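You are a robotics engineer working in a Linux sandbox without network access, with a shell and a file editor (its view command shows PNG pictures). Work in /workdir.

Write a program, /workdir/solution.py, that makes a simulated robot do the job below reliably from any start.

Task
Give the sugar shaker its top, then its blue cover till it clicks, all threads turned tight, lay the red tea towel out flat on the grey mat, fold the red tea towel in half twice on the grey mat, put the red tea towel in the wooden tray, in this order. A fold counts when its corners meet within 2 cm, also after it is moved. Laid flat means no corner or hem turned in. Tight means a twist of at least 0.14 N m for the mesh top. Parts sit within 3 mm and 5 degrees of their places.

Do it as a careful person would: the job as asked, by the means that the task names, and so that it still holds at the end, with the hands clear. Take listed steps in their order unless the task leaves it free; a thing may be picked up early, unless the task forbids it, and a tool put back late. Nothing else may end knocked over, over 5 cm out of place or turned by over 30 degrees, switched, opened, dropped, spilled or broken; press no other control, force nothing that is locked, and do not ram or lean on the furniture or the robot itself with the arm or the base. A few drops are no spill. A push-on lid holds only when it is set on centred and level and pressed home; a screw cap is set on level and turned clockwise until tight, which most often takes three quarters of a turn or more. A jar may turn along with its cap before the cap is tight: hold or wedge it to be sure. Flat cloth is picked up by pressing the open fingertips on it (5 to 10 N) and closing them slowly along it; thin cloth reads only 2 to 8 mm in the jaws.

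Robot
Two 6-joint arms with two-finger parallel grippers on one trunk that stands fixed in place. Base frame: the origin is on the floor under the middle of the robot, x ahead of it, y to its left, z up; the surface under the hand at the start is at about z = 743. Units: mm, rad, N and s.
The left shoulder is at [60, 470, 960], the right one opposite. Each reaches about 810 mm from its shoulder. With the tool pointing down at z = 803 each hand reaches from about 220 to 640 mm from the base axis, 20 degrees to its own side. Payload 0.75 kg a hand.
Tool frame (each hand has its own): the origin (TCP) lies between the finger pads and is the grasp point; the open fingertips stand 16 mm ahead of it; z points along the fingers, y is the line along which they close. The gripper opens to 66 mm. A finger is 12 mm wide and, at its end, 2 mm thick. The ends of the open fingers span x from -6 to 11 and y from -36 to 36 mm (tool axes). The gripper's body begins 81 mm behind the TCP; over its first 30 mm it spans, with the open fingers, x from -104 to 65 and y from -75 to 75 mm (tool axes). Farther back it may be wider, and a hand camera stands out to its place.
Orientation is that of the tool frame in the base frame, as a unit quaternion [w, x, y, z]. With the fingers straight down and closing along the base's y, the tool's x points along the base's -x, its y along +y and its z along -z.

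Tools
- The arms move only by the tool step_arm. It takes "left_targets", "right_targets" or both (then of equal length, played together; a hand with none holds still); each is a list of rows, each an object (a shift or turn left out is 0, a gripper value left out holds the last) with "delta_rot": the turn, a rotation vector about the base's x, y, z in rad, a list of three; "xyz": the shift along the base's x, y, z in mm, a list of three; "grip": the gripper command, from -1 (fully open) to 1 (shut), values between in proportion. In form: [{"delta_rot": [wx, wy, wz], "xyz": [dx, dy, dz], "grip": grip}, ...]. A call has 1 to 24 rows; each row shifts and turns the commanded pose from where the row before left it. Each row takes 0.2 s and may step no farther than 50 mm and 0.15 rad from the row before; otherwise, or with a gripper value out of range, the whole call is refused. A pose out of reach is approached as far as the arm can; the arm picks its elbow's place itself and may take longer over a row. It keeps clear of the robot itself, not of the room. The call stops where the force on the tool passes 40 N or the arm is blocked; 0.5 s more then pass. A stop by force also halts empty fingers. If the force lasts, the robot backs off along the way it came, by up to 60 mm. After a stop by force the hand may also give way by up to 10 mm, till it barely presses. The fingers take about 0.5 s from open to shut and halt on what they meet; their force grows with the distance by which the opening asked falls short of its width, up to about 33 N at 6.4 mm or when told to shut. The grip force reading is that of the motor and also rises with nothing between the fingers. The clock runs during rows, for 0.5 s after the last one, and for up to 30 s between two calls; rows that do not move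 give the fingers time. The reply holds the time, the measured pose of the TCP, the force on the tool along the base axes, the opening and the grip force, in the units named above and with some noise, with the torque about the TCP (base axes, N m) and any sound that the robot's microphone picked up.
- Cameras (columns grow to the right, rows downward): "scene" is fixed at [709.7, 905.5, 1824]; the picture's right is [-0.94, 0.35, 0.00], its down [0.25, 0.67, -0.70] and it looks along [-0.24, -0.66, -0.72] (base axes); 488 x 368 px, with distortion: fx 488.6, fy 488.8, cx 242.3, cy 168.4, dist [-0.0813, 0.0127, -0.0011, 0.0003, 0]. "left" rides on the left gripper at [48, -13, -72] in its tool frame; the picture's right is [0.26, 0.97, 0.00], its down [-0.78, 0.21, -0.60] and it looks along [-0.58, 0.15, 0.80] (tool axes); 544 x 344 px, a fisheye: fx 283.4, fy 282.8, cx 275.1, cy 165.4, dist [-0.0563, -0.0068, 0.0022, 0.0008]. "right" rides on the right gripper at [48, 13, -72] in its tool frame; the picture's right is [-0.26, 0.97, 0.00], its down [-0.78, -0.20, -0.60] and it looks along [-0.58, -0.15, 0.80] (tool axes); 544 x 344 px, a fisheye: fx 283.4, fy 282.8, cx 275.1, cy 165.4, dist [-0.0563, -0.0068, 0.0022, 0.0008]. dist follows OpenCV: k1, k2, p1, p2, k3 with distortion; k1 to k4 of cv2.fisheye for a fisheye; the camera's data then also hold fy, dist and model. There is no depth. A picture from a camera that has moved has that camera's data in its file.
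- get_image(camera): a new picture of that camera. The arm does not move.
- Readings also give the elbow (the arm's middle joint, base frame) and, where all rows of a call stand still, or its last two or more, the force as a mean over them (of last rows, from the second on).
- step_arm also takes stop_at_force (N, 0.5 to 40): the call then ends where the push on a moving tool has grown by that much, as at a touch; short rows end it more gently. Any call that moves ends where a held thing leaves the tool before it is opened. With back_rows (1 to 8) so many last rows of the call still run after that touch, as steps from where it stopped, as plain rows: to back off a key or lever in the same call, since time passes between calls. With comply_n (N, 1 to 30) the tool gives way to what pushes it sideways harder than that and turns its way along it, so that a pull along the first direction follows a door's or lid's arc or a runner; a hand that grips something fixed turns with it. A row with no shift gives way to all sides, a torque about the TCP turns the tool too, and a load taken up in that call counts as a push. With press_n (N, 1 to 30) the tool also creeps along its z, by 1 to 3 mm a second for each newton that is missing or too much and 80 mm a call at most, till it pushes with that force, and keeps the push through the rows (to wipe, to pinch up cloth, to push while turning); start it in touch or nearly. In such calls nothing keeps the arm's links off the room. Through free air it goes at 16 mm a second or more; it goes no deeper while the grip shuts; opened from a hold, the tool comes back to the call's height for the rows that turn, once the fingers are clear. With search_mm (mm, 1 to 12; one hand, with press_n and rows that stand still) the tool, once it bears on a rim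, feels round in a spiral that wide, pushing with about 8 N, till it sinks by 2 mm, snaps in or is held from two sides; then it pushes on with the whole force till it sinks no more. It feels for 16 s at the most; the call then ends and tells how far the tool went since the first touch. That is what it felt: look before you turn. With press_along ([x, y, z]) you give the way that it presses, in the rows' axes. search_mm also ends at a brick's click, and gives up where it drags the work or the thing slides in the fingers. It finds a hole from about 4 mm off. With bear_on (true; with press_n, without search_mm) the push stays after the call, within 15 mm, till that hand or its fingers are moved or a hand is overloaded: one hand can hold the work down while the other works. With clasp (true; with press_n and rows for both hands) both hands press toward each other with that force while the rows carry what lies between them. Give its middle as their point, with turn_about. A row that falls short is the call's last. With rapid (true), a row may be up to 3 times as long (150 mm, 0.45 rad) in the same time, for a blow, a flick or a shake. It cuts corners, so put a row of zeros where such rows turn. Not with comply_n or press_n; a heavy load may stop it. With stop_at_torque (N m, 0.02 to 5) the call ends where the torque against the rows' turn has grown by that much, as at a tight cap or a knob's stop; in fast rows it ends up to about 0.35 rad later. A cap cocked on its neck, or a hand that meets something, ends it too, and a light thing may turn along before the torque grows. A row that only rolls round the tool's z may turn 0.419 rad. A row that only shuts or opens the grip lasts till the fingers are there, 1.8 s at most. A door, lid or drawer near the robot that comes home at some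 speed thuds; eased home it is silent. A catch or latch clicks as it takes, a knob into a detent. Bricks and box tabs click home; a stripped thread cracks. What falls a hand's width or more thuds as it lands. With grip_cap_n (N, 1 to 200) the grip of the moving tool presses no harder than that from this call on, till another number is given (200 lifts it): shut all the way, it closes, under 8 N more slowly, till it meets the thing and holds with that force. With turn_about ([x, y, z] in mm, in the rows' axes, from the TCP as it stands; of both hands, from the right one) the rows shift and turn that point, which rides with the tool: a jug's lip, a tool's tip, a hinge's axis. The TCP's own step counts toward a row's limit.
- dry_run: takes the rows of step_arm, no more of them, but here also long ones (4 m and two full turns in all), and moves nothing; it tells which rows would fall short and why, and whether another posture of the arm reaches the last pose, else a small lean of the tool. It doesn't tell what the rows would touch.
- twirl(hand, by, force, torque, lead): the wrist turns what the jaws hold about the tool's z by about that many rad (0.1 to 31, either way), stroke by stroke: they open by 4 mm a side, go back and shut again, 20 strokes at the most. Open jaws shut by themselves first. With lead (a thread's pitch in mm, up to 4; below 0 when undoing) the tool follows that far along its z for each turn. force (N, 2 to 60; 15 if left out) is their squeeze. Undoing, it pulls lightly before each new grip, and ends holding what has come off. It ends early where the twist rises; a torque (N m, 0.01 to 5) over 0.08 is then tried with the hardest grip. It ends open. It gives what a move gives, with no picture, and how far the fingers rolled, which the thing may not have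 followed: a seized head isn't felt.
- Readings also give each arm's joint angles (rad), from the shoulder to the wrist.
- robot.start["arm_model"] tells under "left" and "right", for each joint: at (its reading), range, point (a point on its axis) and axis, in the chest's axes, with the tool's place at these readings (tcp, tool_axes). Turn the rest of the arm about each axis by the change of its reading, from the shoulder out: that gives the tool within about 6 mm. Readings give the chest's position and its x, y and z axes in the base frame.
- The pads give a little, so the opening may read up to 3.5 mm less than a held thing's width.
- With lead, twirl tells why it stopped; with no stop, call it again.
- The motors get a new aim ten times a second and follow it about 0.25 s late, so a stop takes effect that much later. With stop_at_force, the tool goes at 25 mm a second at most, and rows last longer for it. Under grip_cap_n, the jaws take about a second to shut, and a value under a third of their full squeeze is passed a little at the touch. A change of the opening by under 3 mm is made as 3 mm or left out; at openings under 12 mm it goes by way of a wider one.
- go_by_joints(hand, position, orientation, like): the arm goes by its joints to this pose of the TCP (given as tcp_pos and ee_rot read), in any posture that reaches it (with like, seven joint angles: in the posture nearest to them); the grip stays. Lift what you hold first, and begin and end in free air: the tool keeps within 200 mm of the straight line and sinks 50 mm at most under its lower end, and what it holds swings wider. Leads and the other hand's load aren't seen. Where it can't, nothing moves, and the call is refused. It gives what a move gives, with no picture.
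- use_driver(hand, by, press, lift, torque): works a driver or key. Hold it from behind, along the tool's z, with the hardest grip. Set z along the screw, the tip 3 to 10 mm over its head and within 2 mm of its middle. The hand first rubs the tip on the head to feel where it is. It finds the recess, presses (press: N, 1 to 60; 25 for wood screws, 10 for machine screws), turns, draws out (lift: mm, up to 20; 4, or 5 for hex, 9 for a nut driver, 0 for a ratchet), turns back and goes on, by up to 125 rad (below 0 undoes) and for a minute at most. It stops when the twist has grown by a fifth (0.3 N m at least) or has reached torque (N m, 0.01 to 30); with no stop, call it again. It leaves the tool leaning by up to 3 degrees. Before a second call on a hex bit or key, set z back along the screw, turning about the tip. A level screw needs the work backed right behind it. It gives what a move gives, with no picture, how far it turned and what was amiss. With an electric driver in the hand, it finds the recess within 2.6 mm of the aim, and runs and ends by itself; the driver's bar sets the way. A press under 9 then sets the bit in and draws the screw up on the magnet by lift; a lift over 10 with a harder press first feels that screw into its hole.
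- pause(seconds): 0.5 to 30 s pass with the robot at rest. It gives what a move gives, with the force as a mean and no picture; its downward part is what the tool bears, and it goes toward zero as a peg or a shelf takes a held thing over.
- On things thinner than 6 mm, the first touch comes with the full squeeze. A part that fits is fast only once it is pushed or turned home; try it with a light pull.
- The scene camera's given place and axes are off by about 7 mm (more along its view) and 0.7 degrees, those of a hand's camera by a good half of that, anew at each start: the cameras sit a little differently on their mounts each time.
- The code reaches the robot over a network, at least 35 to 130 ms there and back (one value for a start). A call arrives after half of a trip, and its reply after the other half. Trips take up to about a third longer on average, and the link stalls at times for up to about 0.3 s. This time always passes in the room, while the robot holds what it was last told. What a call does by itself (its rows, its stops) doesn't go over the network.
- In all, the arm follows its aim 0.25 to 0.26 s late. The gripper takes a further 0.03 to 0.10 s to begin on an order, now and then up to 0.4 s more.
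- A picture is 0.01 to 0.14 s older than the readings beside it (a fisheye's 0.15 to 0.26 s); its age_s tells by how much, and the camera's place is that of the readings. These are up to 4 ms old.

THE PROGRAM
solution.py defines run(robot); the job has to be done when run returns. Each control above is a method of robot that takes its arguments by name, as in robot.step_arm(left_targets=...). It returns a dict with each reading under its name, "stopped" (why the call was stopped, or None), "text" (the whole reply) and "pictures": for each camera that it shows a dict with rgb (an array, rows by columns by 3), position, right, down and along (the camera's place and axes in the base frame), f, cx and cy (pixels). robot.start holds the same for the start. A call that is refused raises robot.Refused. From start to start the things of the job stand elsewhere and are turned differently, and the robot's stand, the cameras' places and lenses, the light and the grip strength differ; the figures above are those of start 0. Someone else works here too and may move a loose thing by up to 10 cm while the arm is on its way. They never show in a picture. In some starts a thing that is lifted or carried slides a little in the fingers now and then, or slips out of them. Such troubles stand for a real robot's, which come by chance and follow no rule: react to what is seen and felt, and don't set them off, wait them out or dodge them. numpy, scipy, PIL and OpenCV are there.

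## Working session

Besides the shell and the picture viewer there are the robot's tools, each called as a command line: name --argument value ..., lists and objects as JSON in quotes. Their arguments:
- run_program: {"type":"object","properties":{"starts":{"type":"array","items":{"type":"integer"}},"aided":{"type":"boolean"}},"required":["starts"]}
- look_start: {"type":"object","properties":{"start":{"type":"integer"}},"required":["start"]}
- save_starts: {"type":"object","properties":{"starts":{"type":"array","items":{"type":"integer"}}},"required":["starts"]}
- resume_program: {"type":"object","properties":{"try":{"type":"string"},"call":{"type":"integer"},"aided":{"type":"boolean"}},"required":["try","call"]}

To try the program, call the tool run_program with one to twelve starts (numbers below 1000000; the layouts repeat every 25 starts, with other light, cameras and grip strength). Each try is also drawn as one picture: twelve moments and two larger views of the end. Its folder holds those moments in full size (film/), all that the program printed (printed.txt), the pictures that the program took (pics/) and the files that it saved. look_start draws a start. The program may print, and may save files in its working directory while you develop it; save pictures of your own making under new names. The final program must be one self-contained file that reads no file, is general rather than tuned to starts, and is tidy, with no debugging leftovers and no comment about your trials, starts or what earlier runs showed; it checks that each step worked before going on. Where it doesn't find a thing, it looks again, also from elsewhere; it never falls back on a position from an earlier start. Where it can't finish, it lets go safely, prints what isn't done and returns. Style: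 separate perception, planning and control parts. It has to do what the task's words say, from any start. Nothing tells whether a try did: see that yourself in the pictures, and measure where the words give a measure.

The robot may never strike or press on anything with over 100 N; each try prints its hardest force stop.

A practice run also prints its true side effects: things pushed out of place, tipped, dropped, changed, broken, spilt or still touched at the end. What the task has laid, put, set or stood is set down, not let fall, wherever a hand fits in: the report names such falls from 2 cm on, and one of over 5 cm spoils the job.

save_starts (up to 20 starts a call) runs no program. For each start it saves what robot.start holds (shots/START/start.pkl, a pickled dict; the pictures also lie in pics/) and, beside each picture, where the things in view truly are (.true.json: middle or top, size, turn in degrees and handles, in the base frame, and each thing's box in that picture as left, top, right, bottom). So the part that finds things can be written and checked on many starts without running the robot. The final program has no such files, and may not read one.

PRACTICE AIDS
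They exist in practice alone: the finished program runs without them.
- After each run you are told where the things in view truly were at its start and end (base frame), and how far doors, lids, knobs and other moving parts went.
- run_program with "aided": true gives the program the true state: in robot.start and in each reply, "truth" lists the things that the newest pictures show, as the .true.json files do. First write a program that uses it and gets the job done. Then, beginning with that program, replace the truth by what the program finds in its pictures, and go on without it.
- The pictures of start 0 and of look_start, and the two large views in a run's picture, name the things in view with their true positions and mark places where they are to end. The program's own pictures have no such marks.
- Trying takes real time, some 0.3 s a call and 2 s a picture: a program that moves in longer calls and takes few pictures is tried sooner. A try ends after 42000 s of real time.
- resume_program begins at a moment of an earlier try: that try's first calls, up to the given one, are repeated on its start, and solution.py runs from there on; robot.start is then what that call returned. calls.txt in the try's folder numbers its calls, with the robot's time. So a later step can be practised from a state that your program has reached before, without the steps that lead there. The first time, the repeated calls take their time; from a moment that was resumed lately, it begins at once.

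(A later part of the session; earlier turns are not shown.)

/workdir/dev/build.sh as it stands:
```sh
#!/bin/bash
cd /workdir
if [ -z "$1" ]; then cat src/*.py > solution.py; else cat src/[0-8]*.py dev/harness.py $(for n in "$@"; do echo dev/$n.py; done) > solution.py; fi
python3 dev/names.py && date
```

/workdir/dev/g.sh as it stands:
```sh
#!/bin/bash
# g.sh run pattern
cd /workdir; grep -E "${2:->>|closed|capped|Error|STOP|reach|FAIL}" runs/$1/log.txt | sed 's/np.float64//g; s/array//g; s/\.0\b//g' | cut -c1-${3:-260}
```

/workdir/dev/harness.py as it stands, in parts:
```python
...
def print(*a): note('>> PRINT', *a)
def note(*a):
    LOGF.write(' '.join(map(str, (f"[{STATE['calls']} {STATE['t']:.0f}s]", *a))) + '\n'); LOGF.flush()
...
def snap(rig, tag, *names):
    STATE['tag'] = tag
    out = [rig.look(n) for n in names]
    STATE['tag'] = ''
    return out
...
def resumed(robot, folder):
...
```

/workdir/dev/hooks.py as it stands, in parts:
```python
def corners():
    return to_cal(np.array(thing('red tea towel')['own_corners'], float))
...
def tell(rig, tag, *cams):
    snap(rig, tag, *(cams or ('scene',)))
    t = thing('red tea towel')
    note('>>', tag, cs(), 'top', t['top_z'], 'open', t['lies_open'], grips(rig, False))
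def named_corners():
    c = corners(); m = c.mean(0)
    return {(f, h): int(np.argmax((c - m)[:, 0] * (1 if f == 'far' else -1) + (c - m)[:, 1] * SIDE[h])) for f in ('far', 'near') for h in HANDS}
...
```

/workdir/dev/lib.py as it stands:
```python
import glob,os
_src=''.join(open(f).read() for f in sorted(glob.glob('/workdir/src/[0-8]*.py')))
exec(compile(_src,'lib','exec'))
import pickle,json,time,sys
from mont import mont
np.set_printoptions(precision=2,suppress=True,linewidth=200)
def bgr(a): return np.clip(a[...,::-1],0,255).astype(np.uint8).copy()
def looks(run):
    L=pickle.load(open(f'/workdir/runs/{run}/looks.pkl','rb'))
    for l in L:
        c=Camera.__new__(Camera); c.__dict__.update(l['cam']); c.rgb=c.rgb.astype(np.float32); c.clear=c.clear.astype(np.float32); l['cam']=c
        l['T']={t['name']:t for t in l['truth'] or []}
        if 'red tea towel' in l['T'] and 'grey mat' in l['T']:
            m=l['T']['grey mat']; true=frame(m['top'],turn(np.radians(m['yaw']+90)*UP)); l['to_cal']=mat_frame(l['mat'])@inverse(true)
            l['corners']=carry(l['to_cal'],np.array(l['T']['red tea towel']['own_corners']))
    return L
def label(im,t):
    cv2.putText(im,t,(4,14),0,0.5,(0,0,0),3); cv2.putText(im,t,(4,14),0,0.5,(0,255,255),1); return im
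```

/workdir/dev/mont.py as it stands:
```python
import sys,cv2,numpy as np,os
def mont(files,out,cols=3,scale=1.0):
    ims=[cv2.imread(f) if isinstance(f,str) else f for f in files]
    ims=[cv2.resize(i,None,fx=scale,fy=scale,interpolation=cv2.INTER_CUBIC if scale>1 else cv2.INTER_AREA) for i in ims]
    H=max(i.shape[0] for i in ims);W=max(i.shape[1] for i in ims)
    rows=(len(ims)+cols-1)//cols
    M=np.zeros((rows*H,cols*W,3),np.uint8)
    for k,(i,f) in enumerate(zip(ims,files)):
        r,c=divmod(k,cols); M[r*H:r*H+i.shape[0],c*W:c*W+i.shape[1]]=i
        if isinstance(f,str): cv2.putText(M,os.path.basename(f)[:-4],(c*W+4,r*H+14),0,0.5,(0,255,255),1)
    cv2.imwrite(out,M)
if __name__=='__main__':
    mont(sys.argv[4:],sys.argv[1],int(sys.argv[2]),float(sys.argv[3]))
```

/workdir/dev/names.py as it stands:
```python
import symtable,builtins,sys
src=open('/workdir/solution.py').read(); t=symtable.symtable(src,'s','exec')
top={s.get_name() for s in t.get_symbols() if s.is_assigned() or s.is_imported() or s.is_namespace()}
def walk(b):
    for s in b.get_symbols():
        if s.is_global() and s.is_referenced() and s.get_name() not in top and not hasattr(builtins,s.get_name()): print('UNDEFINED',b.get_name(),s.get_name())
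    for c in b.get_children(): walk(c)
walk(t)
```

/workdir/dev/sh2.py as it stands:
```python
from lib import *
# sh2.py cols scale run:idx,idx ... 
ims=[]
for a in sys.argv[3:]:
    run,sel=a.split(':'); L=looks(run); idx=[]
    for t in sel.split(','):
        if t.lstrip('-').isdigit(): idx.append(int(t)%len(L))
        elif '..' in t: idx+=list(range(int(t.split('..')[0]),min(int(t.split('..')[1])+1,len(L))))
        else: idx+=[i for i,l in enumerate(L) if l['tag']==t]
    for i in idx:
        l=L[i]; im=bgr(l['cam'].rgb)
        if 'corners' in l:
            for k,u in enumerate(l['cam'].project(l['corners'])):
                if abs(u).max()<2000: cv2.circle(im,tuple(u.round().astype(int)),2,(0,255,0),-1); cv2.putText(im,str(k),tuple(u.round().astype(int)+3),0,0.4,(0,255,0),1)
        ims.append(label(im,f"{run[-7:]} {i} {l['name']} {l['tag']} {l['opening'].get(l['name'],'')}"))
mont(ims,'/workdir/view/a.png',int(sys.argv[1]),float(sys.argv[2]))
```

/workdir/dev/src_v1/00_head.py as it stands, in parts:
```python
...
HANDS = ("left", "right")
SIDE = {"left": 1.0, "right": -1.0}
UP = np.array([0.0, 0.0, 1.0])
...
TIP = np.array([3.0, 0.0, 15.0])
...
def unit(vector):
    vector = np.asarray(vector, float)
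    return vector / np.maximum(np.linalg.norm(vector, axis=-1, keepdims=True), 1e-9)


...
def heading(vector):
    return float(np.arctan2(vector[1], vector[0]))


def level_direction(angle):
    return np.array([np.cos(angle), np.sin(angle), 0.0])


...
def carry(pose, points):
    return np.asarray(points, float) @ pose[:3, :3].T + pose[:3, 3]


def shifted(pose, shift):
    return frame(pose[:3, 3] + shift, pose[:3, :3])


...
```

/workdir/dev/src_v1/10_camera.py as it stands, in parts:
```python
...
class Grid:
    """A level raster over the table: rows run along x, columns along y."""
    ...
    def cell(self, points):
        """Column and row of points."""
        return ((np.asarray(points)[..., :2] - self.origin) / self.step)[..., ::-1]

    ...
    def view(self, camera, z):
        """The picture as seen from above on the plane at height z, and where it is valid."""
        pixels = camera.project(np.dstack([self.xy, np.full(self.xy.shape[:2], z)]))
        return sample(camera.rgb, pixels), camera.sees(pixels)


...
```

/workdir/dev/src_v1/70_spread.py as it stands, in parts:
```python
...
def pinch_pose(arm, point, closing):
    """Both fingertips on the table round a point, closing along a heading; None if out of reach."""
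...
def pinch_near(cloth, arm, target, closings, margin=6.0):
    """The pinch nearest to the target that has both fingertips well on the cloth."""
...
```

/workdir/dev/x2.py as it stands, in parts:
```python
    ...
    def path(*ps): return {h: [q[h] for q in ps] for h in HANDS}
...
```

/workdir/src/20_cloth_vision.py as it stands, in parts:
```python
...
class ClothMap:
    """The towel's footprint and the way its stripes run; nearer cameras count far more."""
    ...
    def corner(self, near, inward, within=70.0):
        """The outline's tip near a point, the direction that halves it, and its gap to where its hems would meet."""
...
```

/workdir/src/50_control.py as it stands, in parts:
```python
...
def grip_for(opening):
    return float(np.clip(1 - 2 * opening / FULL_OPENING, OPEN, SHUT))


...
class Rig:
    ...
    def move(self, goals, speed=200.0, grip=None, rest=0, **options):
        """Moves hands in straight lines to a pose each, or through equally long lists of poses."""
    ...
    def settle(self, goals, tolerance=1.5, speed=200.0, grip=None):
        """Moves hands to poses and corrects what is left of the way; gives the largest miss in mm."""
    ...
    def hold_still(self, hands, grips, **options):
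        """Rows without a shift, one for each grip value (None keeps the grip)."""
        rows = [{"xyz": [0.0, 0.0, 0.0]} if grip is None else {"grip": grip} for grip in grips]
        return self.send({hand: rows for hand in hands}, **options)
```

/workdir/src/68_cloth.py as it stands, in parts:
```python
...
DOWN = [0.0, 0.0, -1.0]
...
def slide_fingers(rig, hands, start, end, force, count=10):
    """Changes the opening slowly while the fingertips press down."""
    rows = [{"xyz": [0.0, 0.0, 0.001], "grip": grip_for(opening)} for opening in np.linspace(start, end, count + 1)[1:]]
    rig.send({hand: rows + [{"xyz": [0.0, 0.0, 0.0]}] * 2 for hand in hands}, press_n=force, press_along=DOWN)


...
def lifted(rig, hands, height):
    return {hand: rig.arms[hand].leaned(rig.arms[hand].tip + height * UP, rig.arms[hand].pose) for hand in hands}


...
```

```bash
cd /workdir; ls runs | tail -30; for s in 0 4; do echo == $s; grep -n ">>\|Traceback\|Failure" runs/037_start$s/log.txt | cut -c1-260; tail -25 runs/037_start$s/log.txt | cut -c1-260; done
```

```text
034_start2
034_start3
034_start4
034_start5
034_start6
034_start7
035_start0
035_start1
035_start2
035_start3
035_start4
035_start5
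035_start6
035_start7
036_start0
036_start1
036_start2
036_start3
036_start4
036_start5
036_start6
036_start7
037_start0
037_start1
037_start2
037_start3
037_start4
037_start5
037_start6
037_start7
== 0
26:[39 51s] >> < pinch aim [array([444, 351, 745])] lean [0.0] l:w3.5 tip[446 348 744] c0@83
69:[81 118s] >> < catch_lowest_corner span 333 l:w3.1 tip[ 389    0 1311] c2@84 r:w1.6 tip[402  28 998] c0@25
91:[102 155s] >> < catch_lowest_corner span 475 l:w2.0 tip[439   2 856] c2@30 r:w1.6 tip[ 391   -1 1312] c0@21
97:[107 168s] >> diagonal [[279, -243, 775], [480, -73, 744], [278, 250, 774], [490, 87, 744]] top 791.0 open 0.59 l:w2.0 tip[279 225 762] c2@28 r:w1.6 tip[ 279 -226  760] c0@22
99:[108 168s] >> < upper_flap right [486.3  84. ] [-1.  -0.2] 8
110:[118 186s] >> < pinch FAILED the fingers closed beside the towel
111:[118 186s] Traceback (most recent call last):
127:    raise Failure("the fingers closed beside the towel")
128:<run_path>.Failure: the fingers closed beside the towel
[114 178s]    . step_arm  [4] 5.0s l p[468.1, 83.0, 773.7] F[1.5, -2.2, 3.1] M[0.21, 0.14, -0.04] w40.2 g0.0 
[115 179s]    . step_arm  [2] 3.8s l p[468.7, 81.4, 759.9] F[-0.5, 0.0, 5.9] M[0.19, 0.14, -0.01] w40.2 g0.3 
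[116 180s]    . step_arm {'press_n': 7.0, 'press_along': [0.0, 0.0, -1.0]} [3] 5.9s l p[469.2, 81.1, 759.7] F[-5.4, 5.2, 9.7] M[0.3, 0.21, 0.0] w40.2 g0.6 
[117 184s]    . step_arm {'press_n': 7.0, 'press_along': [0.0, 0.0, -1.0]} [12] 16.7s l p[470.6, 80.6, 759.7] F[-2.1, 1.5, 9.2] M[0.05, 0.16, 0.02] w0.0 g26.0 
[118 186s]    . step_arm  [3] 9.7s l p[470.6, 80.6, 759.7] F[-3.2, 3.6, 4.0] M[-0.17, -0.09, 0.0] w0.0 g26.0 
[118 186s] >> < pinch FAILED the fingers closed beside the towel
[118 186s] Traceback (most recent call last):
  File "solution.py", line 1801, in run
    experiment(Spy(robot))
    ~~~~~~~~~~^^^^^^^^^^^^
  File "solution.py", line 1874, in experiment
    take_long_hem(rig)
    ~~~~~~~~~~~~~^^^^^
  File "solution.py", line 1681, in take_long_hem
    take_corner(rig, other(keeper), corner.tip, corner.inward)
    ~~~~~~~~~~~^^^^^^^^^^^^^^^^^^^^^^^^^^^^^^^^^^^^^^^^^^^^^^^
  File "solution.py", line 1615, in take_corner
    pinch(rig, {hand: pinch_near(cloth, arm, corner.tip, closings, CORNER_OPENING, 2.0)}, CORNER_OPENING)
    ~~~~~^^^^^^^^^^^^^^^^^^^^^^^^^^^^^^^^^^^^^^^^^^^^^^^^^^^^^^^^^^^^^^^^^^^^^^^^^^^^^^^^^^^^^^^^^^^^^^^^
  File "solution.py", line 1823, in g
    r = f(*a, **k)
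  File "solution.py", line 1489, in pinch
    raise Failure("the fingers closed beside the towel")
<run_path>.Failure: the fingers closed beside the towel

== 4
27:[40 52s] >> < pinch aim [array([441, 352, 745])] lean [0.0] l:w3.7 tip[444 349 743] c0@76
46:[58 83s] >> < catch_lowest_corner span 317 l:w4.0 tip[ 389   -1 1306] c2@84 r:w1.3 tip[ 333   44 1015] c0@25
68:[79 120s] >> < catch_lowest_corner span 487 l:w2.0 tip[387 -40 841] c2@23 r:w1.3 tip[ 390    0 1308] c0@23
74:[84 135s] >> diagonal [[277, -238, 779], [472, -88, 745], [273, 245, 761], [496, 92, 744]] top 792.0 open 0.58 l:w2.0 tip[273 223 760] c2@22 r:w1.3 tip[ 278 -224  761] c0@23
76:[85 135s] >> < upper_flap right [496.2  89.7] [-1.  -0.3] 9
87:[95 154s] >> < pinch FAILED the fingers closed beside the towel
88:[95 154s] Traceback (most recent call last):
104:    raise Failure("the fingers closed beside the towel")
105:<run_path>.Failure: the fingers closed beside the towel
[91 144s]    . step_arm  [4] 7.1s l p[478.3, 81.1, 775.5] F[1.4, -1.9, 3.1] M[0.15, 0.1, -0.02] w39.6 g0.0 
[92 145s]    . step_arm  [2] 5.8s l p[479.1, 81.2, 761.3] F[-9.2, 7.6, 3.9] M[0.12, 0.15, -0.02] w39.6 g0.0 
[93 146s]    . step_arm {'press_n': 7.0, 'press_along': [0.0, 0.0, -1.0]} [3] 7.7s l p[480.9, 80.1, 761.2] F[-7.1, 6.6, 7.1] M[0.21, 0.23, -0.01] w39.8 g0.7 
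[94 152s]    . step_arm {'press_n': 7.0, 'press_along': [0.0, 0.0, -1.0]} [12] 30.5s l p[484.1, 78.5, 761.3] F[-2.0, 1.9, 9.7] M[0.03, 0.13, 0.0] w0.0 g17.3 
[95 154s]    . step_arm  [3] 12.2s l p[484.1, 78.5, 761.4] F[0.3, -0.2, 3.4] M[-0.06, -0.04, -0.02] w0.0 g17.5 
[95 154s] >> < pinch FAILED the fingers closed beside the towel
[95 154s] Traceback (most recent call last):
  File "solution.py", line 1801, in run
    experiment(Spy(robot))
    ~~~~~~~~~~^^^^^^^^^^^^
  File "solution.py", line 1874, in experiment
    take_long_hem(rig)
    ~~~~~~~~~~~~~^^^^^
  File "solution.py", line 1681, in take_long_hem
    take_corner(rig, other(keeper), corner.tip, corner.inward)
    ~~~~~~~~~~~^^^^^^^^^^^^^^^^^^^^^^^^^^^^^^^^^^^^^^^^^^^^^^^
  File "solution.py", line 1615, in take_corner
    pinch(rig, {hand: pinch_near(cloth, arm, corner.tip, closings, CORNER_OPENING, 2.0)}, CORNER_OPENING)
    ~~~~~^^^^^^^^^^^^^^^^^^^^^^^^^^^^^^^^^^^^^^^^^^^^^^^^^^^^^^^^^^^^^^^^^^^^^^^^^^^^^^^^^^^^^^^^^^^^^^^^
  File "solution.py", line 1823, in g
    r = f(*a, **k)
  File "solution.py", line 1489, in pinch
    raise Failure("the fingers closed beside the towel")
<run_path>.Failure: the fingers closed beside the towel
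```

```bash
cd /workdir/dev; for s in 1 2 3 5 6 7; do echo == $s; ./g.sh 037_start$s ">>" 230; done; cat > /tmp/q.py <<'E'
import sys; sys.path.insert(0,'/workdir/dev')
from lib import *
from tops import top
ims=[]
for s in (0,4,3,5):
    L=looks(f'037_start{s}'); l=[l for l in L if l['tag']=='take_corner'][0]
    c=l['corners']; h=l['name']
    cloth=ClothMap([l['cam']]); k=1 if h=='right' else 3
    k=[i for i in (1,3) if c[i,1]*SIDE[h]>0][0] if s in(0,4) else int(np.argmax(c[:,0]+SIDE[h]*c[:,1]))
    co=cloth.corner(c[k],np.array([-1,0.]))
    g=Grid((c[k,0]-110,c[k,0]+40,c[k,1]-75,c[k,1]+75),0.45); im=bgr(g.view(l['cam'],745)[0])
    for p in cloth.outline:
        u=g.cell(p); cv2.circle(im,tuple(u.round().astype(int)),1,(255,0,0),-1)
    class A:
        pass
    globals()['pinch_pose']
    import lib
    lib.pinch_pose=lambda arm,p,cl:(p,cl)
    p,cl=lib.pinch_near(cloth,None,co.tip,[heading(co.inward)+np.pi/2],40,2.0)
    for sg in (1,-1):
        a=p+sg*21*level_direction(cl)[:2]; n=level_direction(cl+np.pi/2)[:2]*6
        cv2.line(im,tuple(g.cell(a+n).round().astype(int)),tuple(g.cell(a-n).round().astype(int)),(0,0,0),3)
    cv2.circle(im,tuple(g.cell(c[k]).round().astype(int)),3,(0,255,0),-1)
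    print(s,k,c[k],co,p)
    ims.append(label(im,f'{s} c{k}'))
mont(ims,'/workdir/view/a.png',4,1.0)
E
python3 /tmp/q.py
```

```text
== 1
[39 48s] >> < pinch aim [([397, 394, 745])] lean [0] l:w5.2 tip[400 394 749] c0@29
[57 80s] >> < catch_lowest_corner span 284 l:w4.8 tip[ 389    0 1309] c1@52 r:w2 tip[ 401  -22 1049] c3@20
[78 116s] >> < catch_lowest_corner span 465 l:w1.6 tip[448  18 867] c1@65 r:w2 tip[ 390    0 1308] c3@16
[83 130s] >> diagonal [[406, 201, 744], [321, 300, 743], [500, -63, 751], [282, -185, 763]] top 790 open 0.58 l:w1.6 tip[280 268 761] c1@55 r:w1.6 tip[ 282 -172  761] c3@13
[84 130s] >> < upper_flap FAILED a corner of the towel is not where it was expected
== 2
[39 50s] >> < pinch aim [([439, 355, 745])] lean [0] l:w4.1 tip[441 353 742] c0@76
[57 81s] >> < catch_lowest_corner span 289 l:w3.5 tip[ 388    0 1309] c2@40 r:w1.4 tip[ 338   41 1044] c0@24
[74 112s] >> < catch_lowest_corner FAILED the hanging towel's lowest corner was not seen
== 3
[39 48s] >> < pinch aim [([407, 284, 745])] lean [0] l:w3.3 tip[410 284 751] c0@37
[57 77s] >> < catch_lowest_corner span 310 l:w3 tip[ 390    0 1309] c1@104 r:w1.8 tip[ 404    5 1019] c3@30
[78 112s] >> < catch_lowest_corner span 466 l:w1.8 tip[338  14 865] c1@30 r:w1.8 tip[ 389    0 1309] c3@21
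[83 125s] >> diagonal [[492, 98, 744], [274, 246, 765], [422, -118, 744], [276, -240, 775]] top 787 open 0.51 l:w1.8 tip[278 221 760] c1@26 r:w1.8 tip[ 278 -221  762] c3@22
[84 125s] >> < upper_flap left [ 425.  -110.2] [-0.9  0.5] 7
[96 151s] >> < pinch aim [([413, -95, 745])] lean [0] l:w1.8 tip[278 221 760] c1@26 r:w2.7 tip[415 -92 745] c2@31
[112 183s] >> SURVEY 117103 [([560, 168], 5), ([562, -234], 3), ([285, 166], 5), ([285, -238], 6)] TRUE [[284, 166, 744], [559, 170, 748], [563, -236, 749], [285, -242, 753]] [275, 407, 278, 409] 753 0.98
== 5
[39 55s] >> < pinch aim [([401, 287, 745])] lean [0] l:w4 tip[404 288 748] c0@28
[58 86s] >> < catch_lowest_corner span 285 l:w3.5 tip[ 390    0 1309] c1@71 r:w1.8 tip[ 412    6 1047] c3@29
[79 123s] >> < catch_lowest_corner span 477 l:w1.5 tip[355 -19 853] c1@31 r:w1.8 tip[ 391    0 1306] c3@26
[84 136s] >> diagonal [[487, 96, 754], [274, 242, 784], [411, -25, 747], [275, -241, 781]] top 796 open 0.48 l:w1.3 tip[276 226 760] c1@28 r:w1.8 tip[ 278 -224  763] c3@24
[85 136s] >> < upper_flap right [485.2  91.5] [-1.  -0.2] 13
[97 161s] >> < pinch aim [([466,  86, 745])] lean [0] l:w1.8 tip[467  86 745] c0@27 r:w1.8 tip[ 277 -225  763] c3@24
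[114 190s] >> SURVEY 114365 [([551, 166], 7), ([565, -243], 3), ([277, 159], 2), ([293, -235], 2)] TRUE [[551, 166, 749], [276, 161, 744], [291, -217, 744], [565, -243, 746]] [275, 379, 275, 410] 761 0.95
== 6
[39 61s] >> < pinch aim [([438, 355, 745])] lean [0] l:w3.5 tip[444 352 743] c0@65
[66 106s] >> < catch_lowest_corner FAILED the hanging towel's lowest corner was not seen
== 7
[39 52s] >> < pinch aim [([406, 290, 745])] lean [0] l:w3.3 tip[408 289 748] c0@30
[57 82s] >> < catch_lowest_corner span 278 l:w3.3 tip[ 389    0 1312] c1@64 r:w1.5 tip[ 416   27 1054] c3@30
[78 116s] >> < catch_lowest_corner span 460 l:w1.8 tip[371  22 870] c1@36 r:w1.5 tip[ 391    0 1310] c3@29
[83 129s] >> diagonal [[439, 113, 744], [295, 244, 746], [502, -104, 746], [283, -236, 782]] top 801 open 0.52 l:w1.8 tip[283 217 763] c1@34 r:w1.5 tip[ 282 -218  761] c3@27
[84 129s] >> < upper_flap FAILED a corner of the towel is not where it was expected
0 3 [490.45  87.33 745.  ] Corner(tip=array([488.62,  86.25]), inward=array([-0.98, -0.2 ]), bluntness=np.float64(3.3505554509358655)) [464.62  78.75]
4 3 [497.66  91.17 744.  ] Corner(tip=array([495.5,  90. ]), inward=array([-0.97, -0.25]), bluntness=np.float64(2.6372411244225282)) [474.5  82.5]
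3 2 [ 435.42 -111.66  744.  ] Corner(tip=array([ 432.6, -110.7]), inward=array([-0.82,  0.58]), bluntness=np.float64(2.5693049454305545)) [413.1 -95.7]
5 0 [485.93  92.46 754.  ] Corner(tip=array([490.12,  89.25]), inward=array([-0.96, -0.26]), bluntness=np.float64(1.76251643693876)) [466.12  86.25]
```

View /workdir/view/a.png

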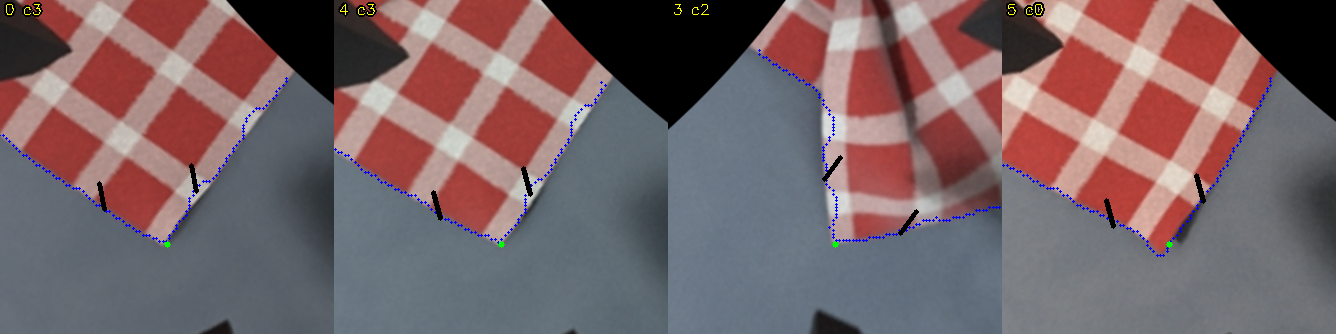

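```bash
cd /workdir; cat > dev/x6.py <<'E'
def HEAP_SHARE(): return 0.0
def try_pinch(rig, poses, opening, force):
    hands = list(poses)
    rig.move({hand: shifted(pose, 30 * UP) for hand, pose in poses.items()}, grip=grip_for(opening))
    rig.settle({hand: shifted(pose, 15 * UP) for hand, pose in poses.items()}, tolerance=2.5, speed=120.0)
    rig.move(poses, speed=60.0)
    rig.hold_still(hands, [None] * 3, press_n=force, press_along=DOWN)
    t0 = {h: rig.arms[h].tip for h in hands}
    slide_fingers(rig, hands, opening, 0.0, force, 8)
    snap(rig, 'pinched', *hands)
    note('>>   got', {h: (rig.arms[h].opening, (t0[h] - carry(poses[h], TIP)).round().tolist(), (rig.arms[h].tip - t0[h]).round().tolist()) for h in hands})
    slide_fingers(rig, hands, 4.0, opening, 2.0, 4)
    rig.move(lifted(rig, hands, 40.0), speed=150.0)
def experiment(robot):
    rig = resumed(robot, '037_start3')
    for opening, inset, force in ((40, 25, 7), (40, 32, 7), (48, 36, 7), (32, 26, 7)):
        for end in ('near', 'far'):
            tell(rig, 'before'); c = corners(); n = named_corners(); poses = {}
            for h in HANDS:
                k = n[end, h]; inward = unit(unit(c[k - 1] - c[k]) + unit(c[(k + 1) % 4] - c[k]))
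                poses[h] = pinch_pose(rig.arms[h], c[k] + inset * inward, heading(inward) + np.pi / 2)
                if poses[h] is None: note('>> unreachable', end, h); del poses[h]
            note('>> TRY', opening, inset, force, end, {h: n[end, h] for h in poses}, [round(float(np.arccos(-p[2,2])),2) for p in poses.values()])
            try_pinch(rig, poses, opening, force)
    tell(rig, 'end')
E
dev/build.sh hooks x6
```

```text
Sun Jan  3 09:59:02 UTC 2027
```

resume_program --try "037_start3" --call 112 --aided true

```text
start 3: the program ran to its end; ended at 337 s after 101 calls; force stops 0; side effects: none; picture: runs/038_start3/film.png
truly, at the start (base frame, mm): shaker can middle [628.0, -389.0, 781.0], turned -90.0 degrees; mesh top middle [660.0, -480.0, 750.0], turned -121.0 degrees; blue cover middle [703.0, 241.0, 746.0], turned -70.0 degrees; red tea towel middle [428.0, 341.0, 762.0], its own corners [[390.0, 315.0, 742.0], [424.0, 227.0, 741.0], [496.0, 242.0, 770.0], [512.0, 443.0, 741.0]], 26% lying open; grey mat top [443.0, -60.0, 743.0], turned -90.0 degrees; linen tray top [422.0, -446.0, 745.0], turned -89.0 degrees; tea towel middle [68.0, 948.0, 913.0], its own corners [[-46.0, 781.0, 911.0], [-41.0, 783.0, 913.0], [-42.0, 790.0, 914.0], [-42.0, 794.0, 916.0]], 26% lying open; wooden tray middle [422.0, -446.0, 752.0], turned -89.0 degrees
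truly, at the end (base frame, mm): shaker can middle [628.0, -389.0, 781.0], turned -90.0 degrees; mesh top middle [660.0, -480.0, 750.0], turned -121.0 degrees; blue cover middle [703.0, 241.0, 746.0], turned -70.0 degrees; red tea towel middle [432.0, -36.0, 745.0], its own corners [[309.0, 174.0, 750.0], [585.0, 158.0, 748.0], [561.0, -245.0, 750.0], [289.0, -236.0, 747.0]], 97% lying open; grey mat top [443.0, -60.0, 743.0], turned -90.0 degrees; linen tray top [422.0, -446.0, 745.0], turned -89.0 degrees; wooden tray middle [422.0, -446.0, 752.0], turned -89.0 degrees
```

```bash
cd /workdir/dev; ./g.sh 038_start3 ">>" 230; python3 sh2.py 6 0.45 038_start3:pinched
```

```text
[2 184s] >> before [[284, 166, 744], [559, 170, 748], [563, -236, 749], [285, -242, 753]] top 753 open 0.98 
[2 184s] >> TRY 40 25 7 near {'left': 0, 'right': 3} [0, 0]
[13 198s] >>   got {'left': (2.1, [3, -2, 1], [0, -0, 0]), 'right': (0, [-1, 1, 1], [1, 0, -0])}
[17 202s] >> before [[281, 168, 751], [561, 167, 747], [554, -241, 749], [280, -238, 750]] top 751 open 0.98 
[17 202s] >> TRY 40 25 7 far {'left': 1, 'right': 2} [0, 0]
[25 213s] >>   got {'left': (10.2, [0, -0, 2], [1, -2, 0]), 'right': (9.3, [1, -0, 1], [2, 2, 0])}
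[29 218s] >> before [[289, 171, 751], [568, 166, 747], [562, -237, 750], [286, -239, 750]] top 751 open 0.98 
[29 218s] >> TRY 40 32 7 near {'left': 0, 'right': 3} [0, 0]
[37 233s] >>   got {'left': (2.7, [-1, 0, 1], [1, -2, -0]), 'right': (3.9, [1, -0, 0], [1, 0, -0])}
[41 237s] >> before [[288, 167, 750], [566, 164, 747], [552, -246, 748], [277, -234, 752]] top 756 open 0.96 
[41 237s] >> TRY 40 32 7 far {'left': 1, 'right': 2} [0, 0]
[49 252s] >>   got {'left': (4.2, [0, -0, 2], [0, -1, 0]), 'right': (2.7, [3, 1, 1], [0, 2, -0])}
[53 256s] >> before [[301, 173, 750], [572, 162, 748], [555, -241, 749], [285, -233, 752]] top 757 open 0.95 
[53 256s] >> TRY 48 36 7 near {'left': 0, 'right': 3} [0, 0]
[62 268s] >>   got {'left': (10.8, [2, -3, 1], [1, -2, -0]), 'right': (11.1, [2, 0, 0], [0, 2, -0])}
[66 277s] >> before [[298, 166, 751], [571, 161, 748], [552, -247, 748], [280, -237, 745]] top 755 open 0.97 
[66 277s] >> TRY 48 36 7 far {'left': 1, 'right': 2} [0.05, 0]
[74 293s] >>   got {'left': (5.7, [0, -1, 2], [-0, -4, 0]), 'right': (2.4, [-1, 1, 1], [2, 3, 0])}
[78 297s] >> before [[309, 173, 750], [580, 160, 748], [558, -243, 750], [286, -237, 745]] top 756 open 0.96 
[78 297s] >> TRY 32 26 7 near {'left': 0, 'right': 3} [0, 0]
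[86 313s] >>   got {'left': (1.8, [1, -1, 1], [1, -1, 0]), 'right': (0, [3, 3, 0], [1, 2, 0])}
[90 317s] >> before [[308, 173, 750], [581, 159, 748], [559, -244, 750], [282, -231, 746]] top 752 open 0.97 
[90 317s] >> unreachable far left
[90 317s] >> TRY 32 26 7 far {'right': 2} [0]
[97 328s] >>   got {'right': (2.4, [2, 0, 1], [0, -0, -0])}
[101 337s] >> end [[308, 173, 750], [584, 157, 748], [560, -245, 750], [288, -236, 747]] top 755 open 0.97 
```

View /workdir/view/a.png

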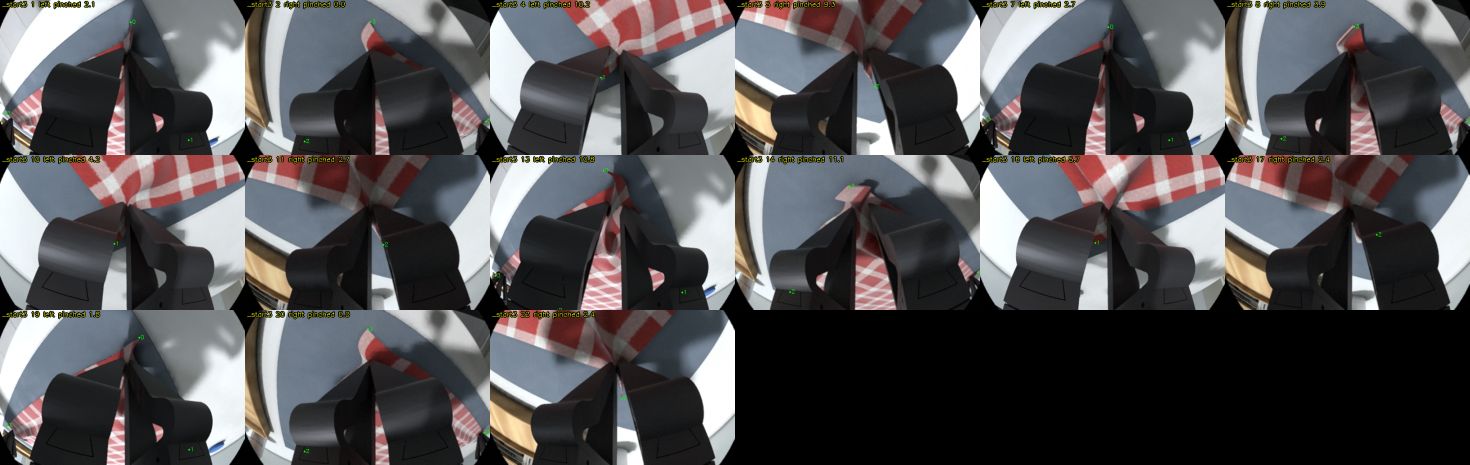

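```bash
cd /workdir/dev; for r in 020 021 022 023 024 025 026 027; do ls -d ../runs/${r}_start1 >/dev/null 2>&1 && { echo == $r; ./g.sh ${r}_start1 ">> (spread|placed|top|end)|variant" 200 | tail -5; }; done; cat g6.py | head -40; python3 sh2.py 3 0.9 026_start1:-6,-5,-4,-3,-2,-1
```

```text
== 020
[34 318s] >> spread 50.4
[40 328s] >> placed [[443, 71, 746], [444, 57, 745], [425, 55, 744], [403, 13, 744]] top 786 open 0.25 l:w61.6 tip[494.6 331.8 871.2] r:w3.2 tip[373.3 -97.4 756.5]
[40 328s] >> spread 70.2
[46 335s] >> end [[444, 71, 746], [443, 58, 744], [425, 55, 744], [403, 13, 744]] top 776 open 0.25 l:w65.6 tip[290.8 209.2 930.2] r:w66 tip[ 290.5 -115.   929.7]
[46 335s] >> spread 70.8
== 021
[17 338s] >> spread 65.2
[20 340s] >> placed [[458, 75, 747], [454, 79, 744], [432, 69, 744], [411, 31, 744]] top 787 open 0.24 l:w61.6 tip[556.5 329.7 879.5] r:w24 tip[375.7 -85.5 771. ]
[23 343s] >> placed [[458, 75, 747], [454, 79, 744], [432, 69, 744], [411, 31, 744]] top 786 open 0.24 l:w61.6 tip[556.5 329.7 879.5] r:w24 tip[ 379.5 -125.   855.9]
[27 347s] >> end [[458, 75, 747], [454, 79, 744], [432, 69, 744], [411, 31, 744]] top 786 open 0.24 l:w65.6 tip[290.4 208.5 918.6] r:w66 tip[ 289.7 -113.   933.7]
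[27 347s] >> spread 64.5
== 022
[22 342s] >> placed [[355, 47, 745], [350, 43, 744], [347, 28, 744], [358, 30, 744]] top 822 open 0.22 l:w61.6 tip[331.4 157.6 846.1] r:w3.2 tip[511.4 -58.9 754.9]
[22 342s] >> spread 21
[26 346s] >> placed [[358, 50, 747], [351, 48, 744], [348, 33, 744], [358, 34, 744]] top 764 open 0.27 l:w61.6 tip[331.4 157.6 846.2] r:w24 tip[516.3 -62.3 824.4]
[30 351s] >> end [[358, 50, 747], [351, 48, 744], [348, 33, 744], [358, 34, 744]] top 764 open 0.27 l:w65.6 tip[290.6 210.4 930.1] r:w66 tip[ 285.1 -114.4  927.3]
[30 351s] >> spread 20.5
== 023
== 024
[1 285s] variant ['62', '8', '124', '25']
[25 322s] >> top [[417, 33, 754], [397, 57, 744], [350, 67, 744], [355, 57, 758]] top 975 open 0.13 l:w61.6 tip[329.9 158.7 858.3] r:w2.4 tip[372.4  43.5 961.5]
[25 322s] >> spread 75.4
[31 335s] >> placed [[273, -48, 746], [243, -74, 745], [269, -117, 743], [286, -78, 744]] top 788 open 0.28 l:w61.6 tip[329.9 158.7 858.3] r:w23.6 tip[497.9 -62.9 834.6]
[31 335s] >> spread 69.3
== 025
== 026
[1 285s] variant ['62', '8', '108', '18']
[25 318s] >> top [[424, 82, 777], [425, 65, 771], [433, 53, 775], [430, 31, 778]] top 986 open 0.07 l:w61.6 tip[330.5 157.1 860. ] r:w4 tip[374.3  44.6 959.9]
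[25 318s] >> spread 51.3
[34 335s] >> placed [[312, 6, 747], [306, 2, 745], [307, 0, 744], [318, -20, 744]] top 768 open 0.25 l:w61.6 tip[330.5 157.3 859.7] r:w24 tip[497.  -62.3 827.2]
[34 335s] >> spread 28.6
== 027
[1 247s] variant ['62', '8', '108', '18']
def experiment(robot):
    rig = resumed(robot, '009_start1'); note('variant', V)
    tell(rig, 'start'); c = corners()
    X, Y = np.eye(3)[:2]; arms = rig.arms; h = 'right'; arm = arms[h]
    k = at_height(c[3], MAT_Z)
    def watch():
        rig.move({h: viewing_pose(rig, h, k + [-60, -110, 85], k + [-20, 10, 10], 1.1)}, grip=OPEN, rest=3); tell(rig, 'corner', h)
    watch()
    inward = unit([-1, 1, 0])
    for force, sweep in ((6.0, 0.0), (6.0, 25.0)):
        pose = arm.leaned(k + (5 + sweep) * inward + 4 * UP, tool_pose(k, 0.6))
        rig.move({h: shifted(pose, 50 * UP)}, grip=SHUT)
        rig.settle({h: shifted(pose, 15 * UP)}, tolerance=2.0, speed=120.0)
        rig.move({h: pose}, speed=60.0)
        rig.hold_still([h], [None] * 4, press_n=force, press_along=[0, 0, -1]); tell(rig, 'pressed', h)
        if sweep: rig.send({h: [{'xyz': (-6 * inward).tolist()}] * 7}, press_n=2.0, press_along=[0, 0, -1])
        rig.move({h: shifted(arm.pose, 50 * UP)})
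        watch()
```

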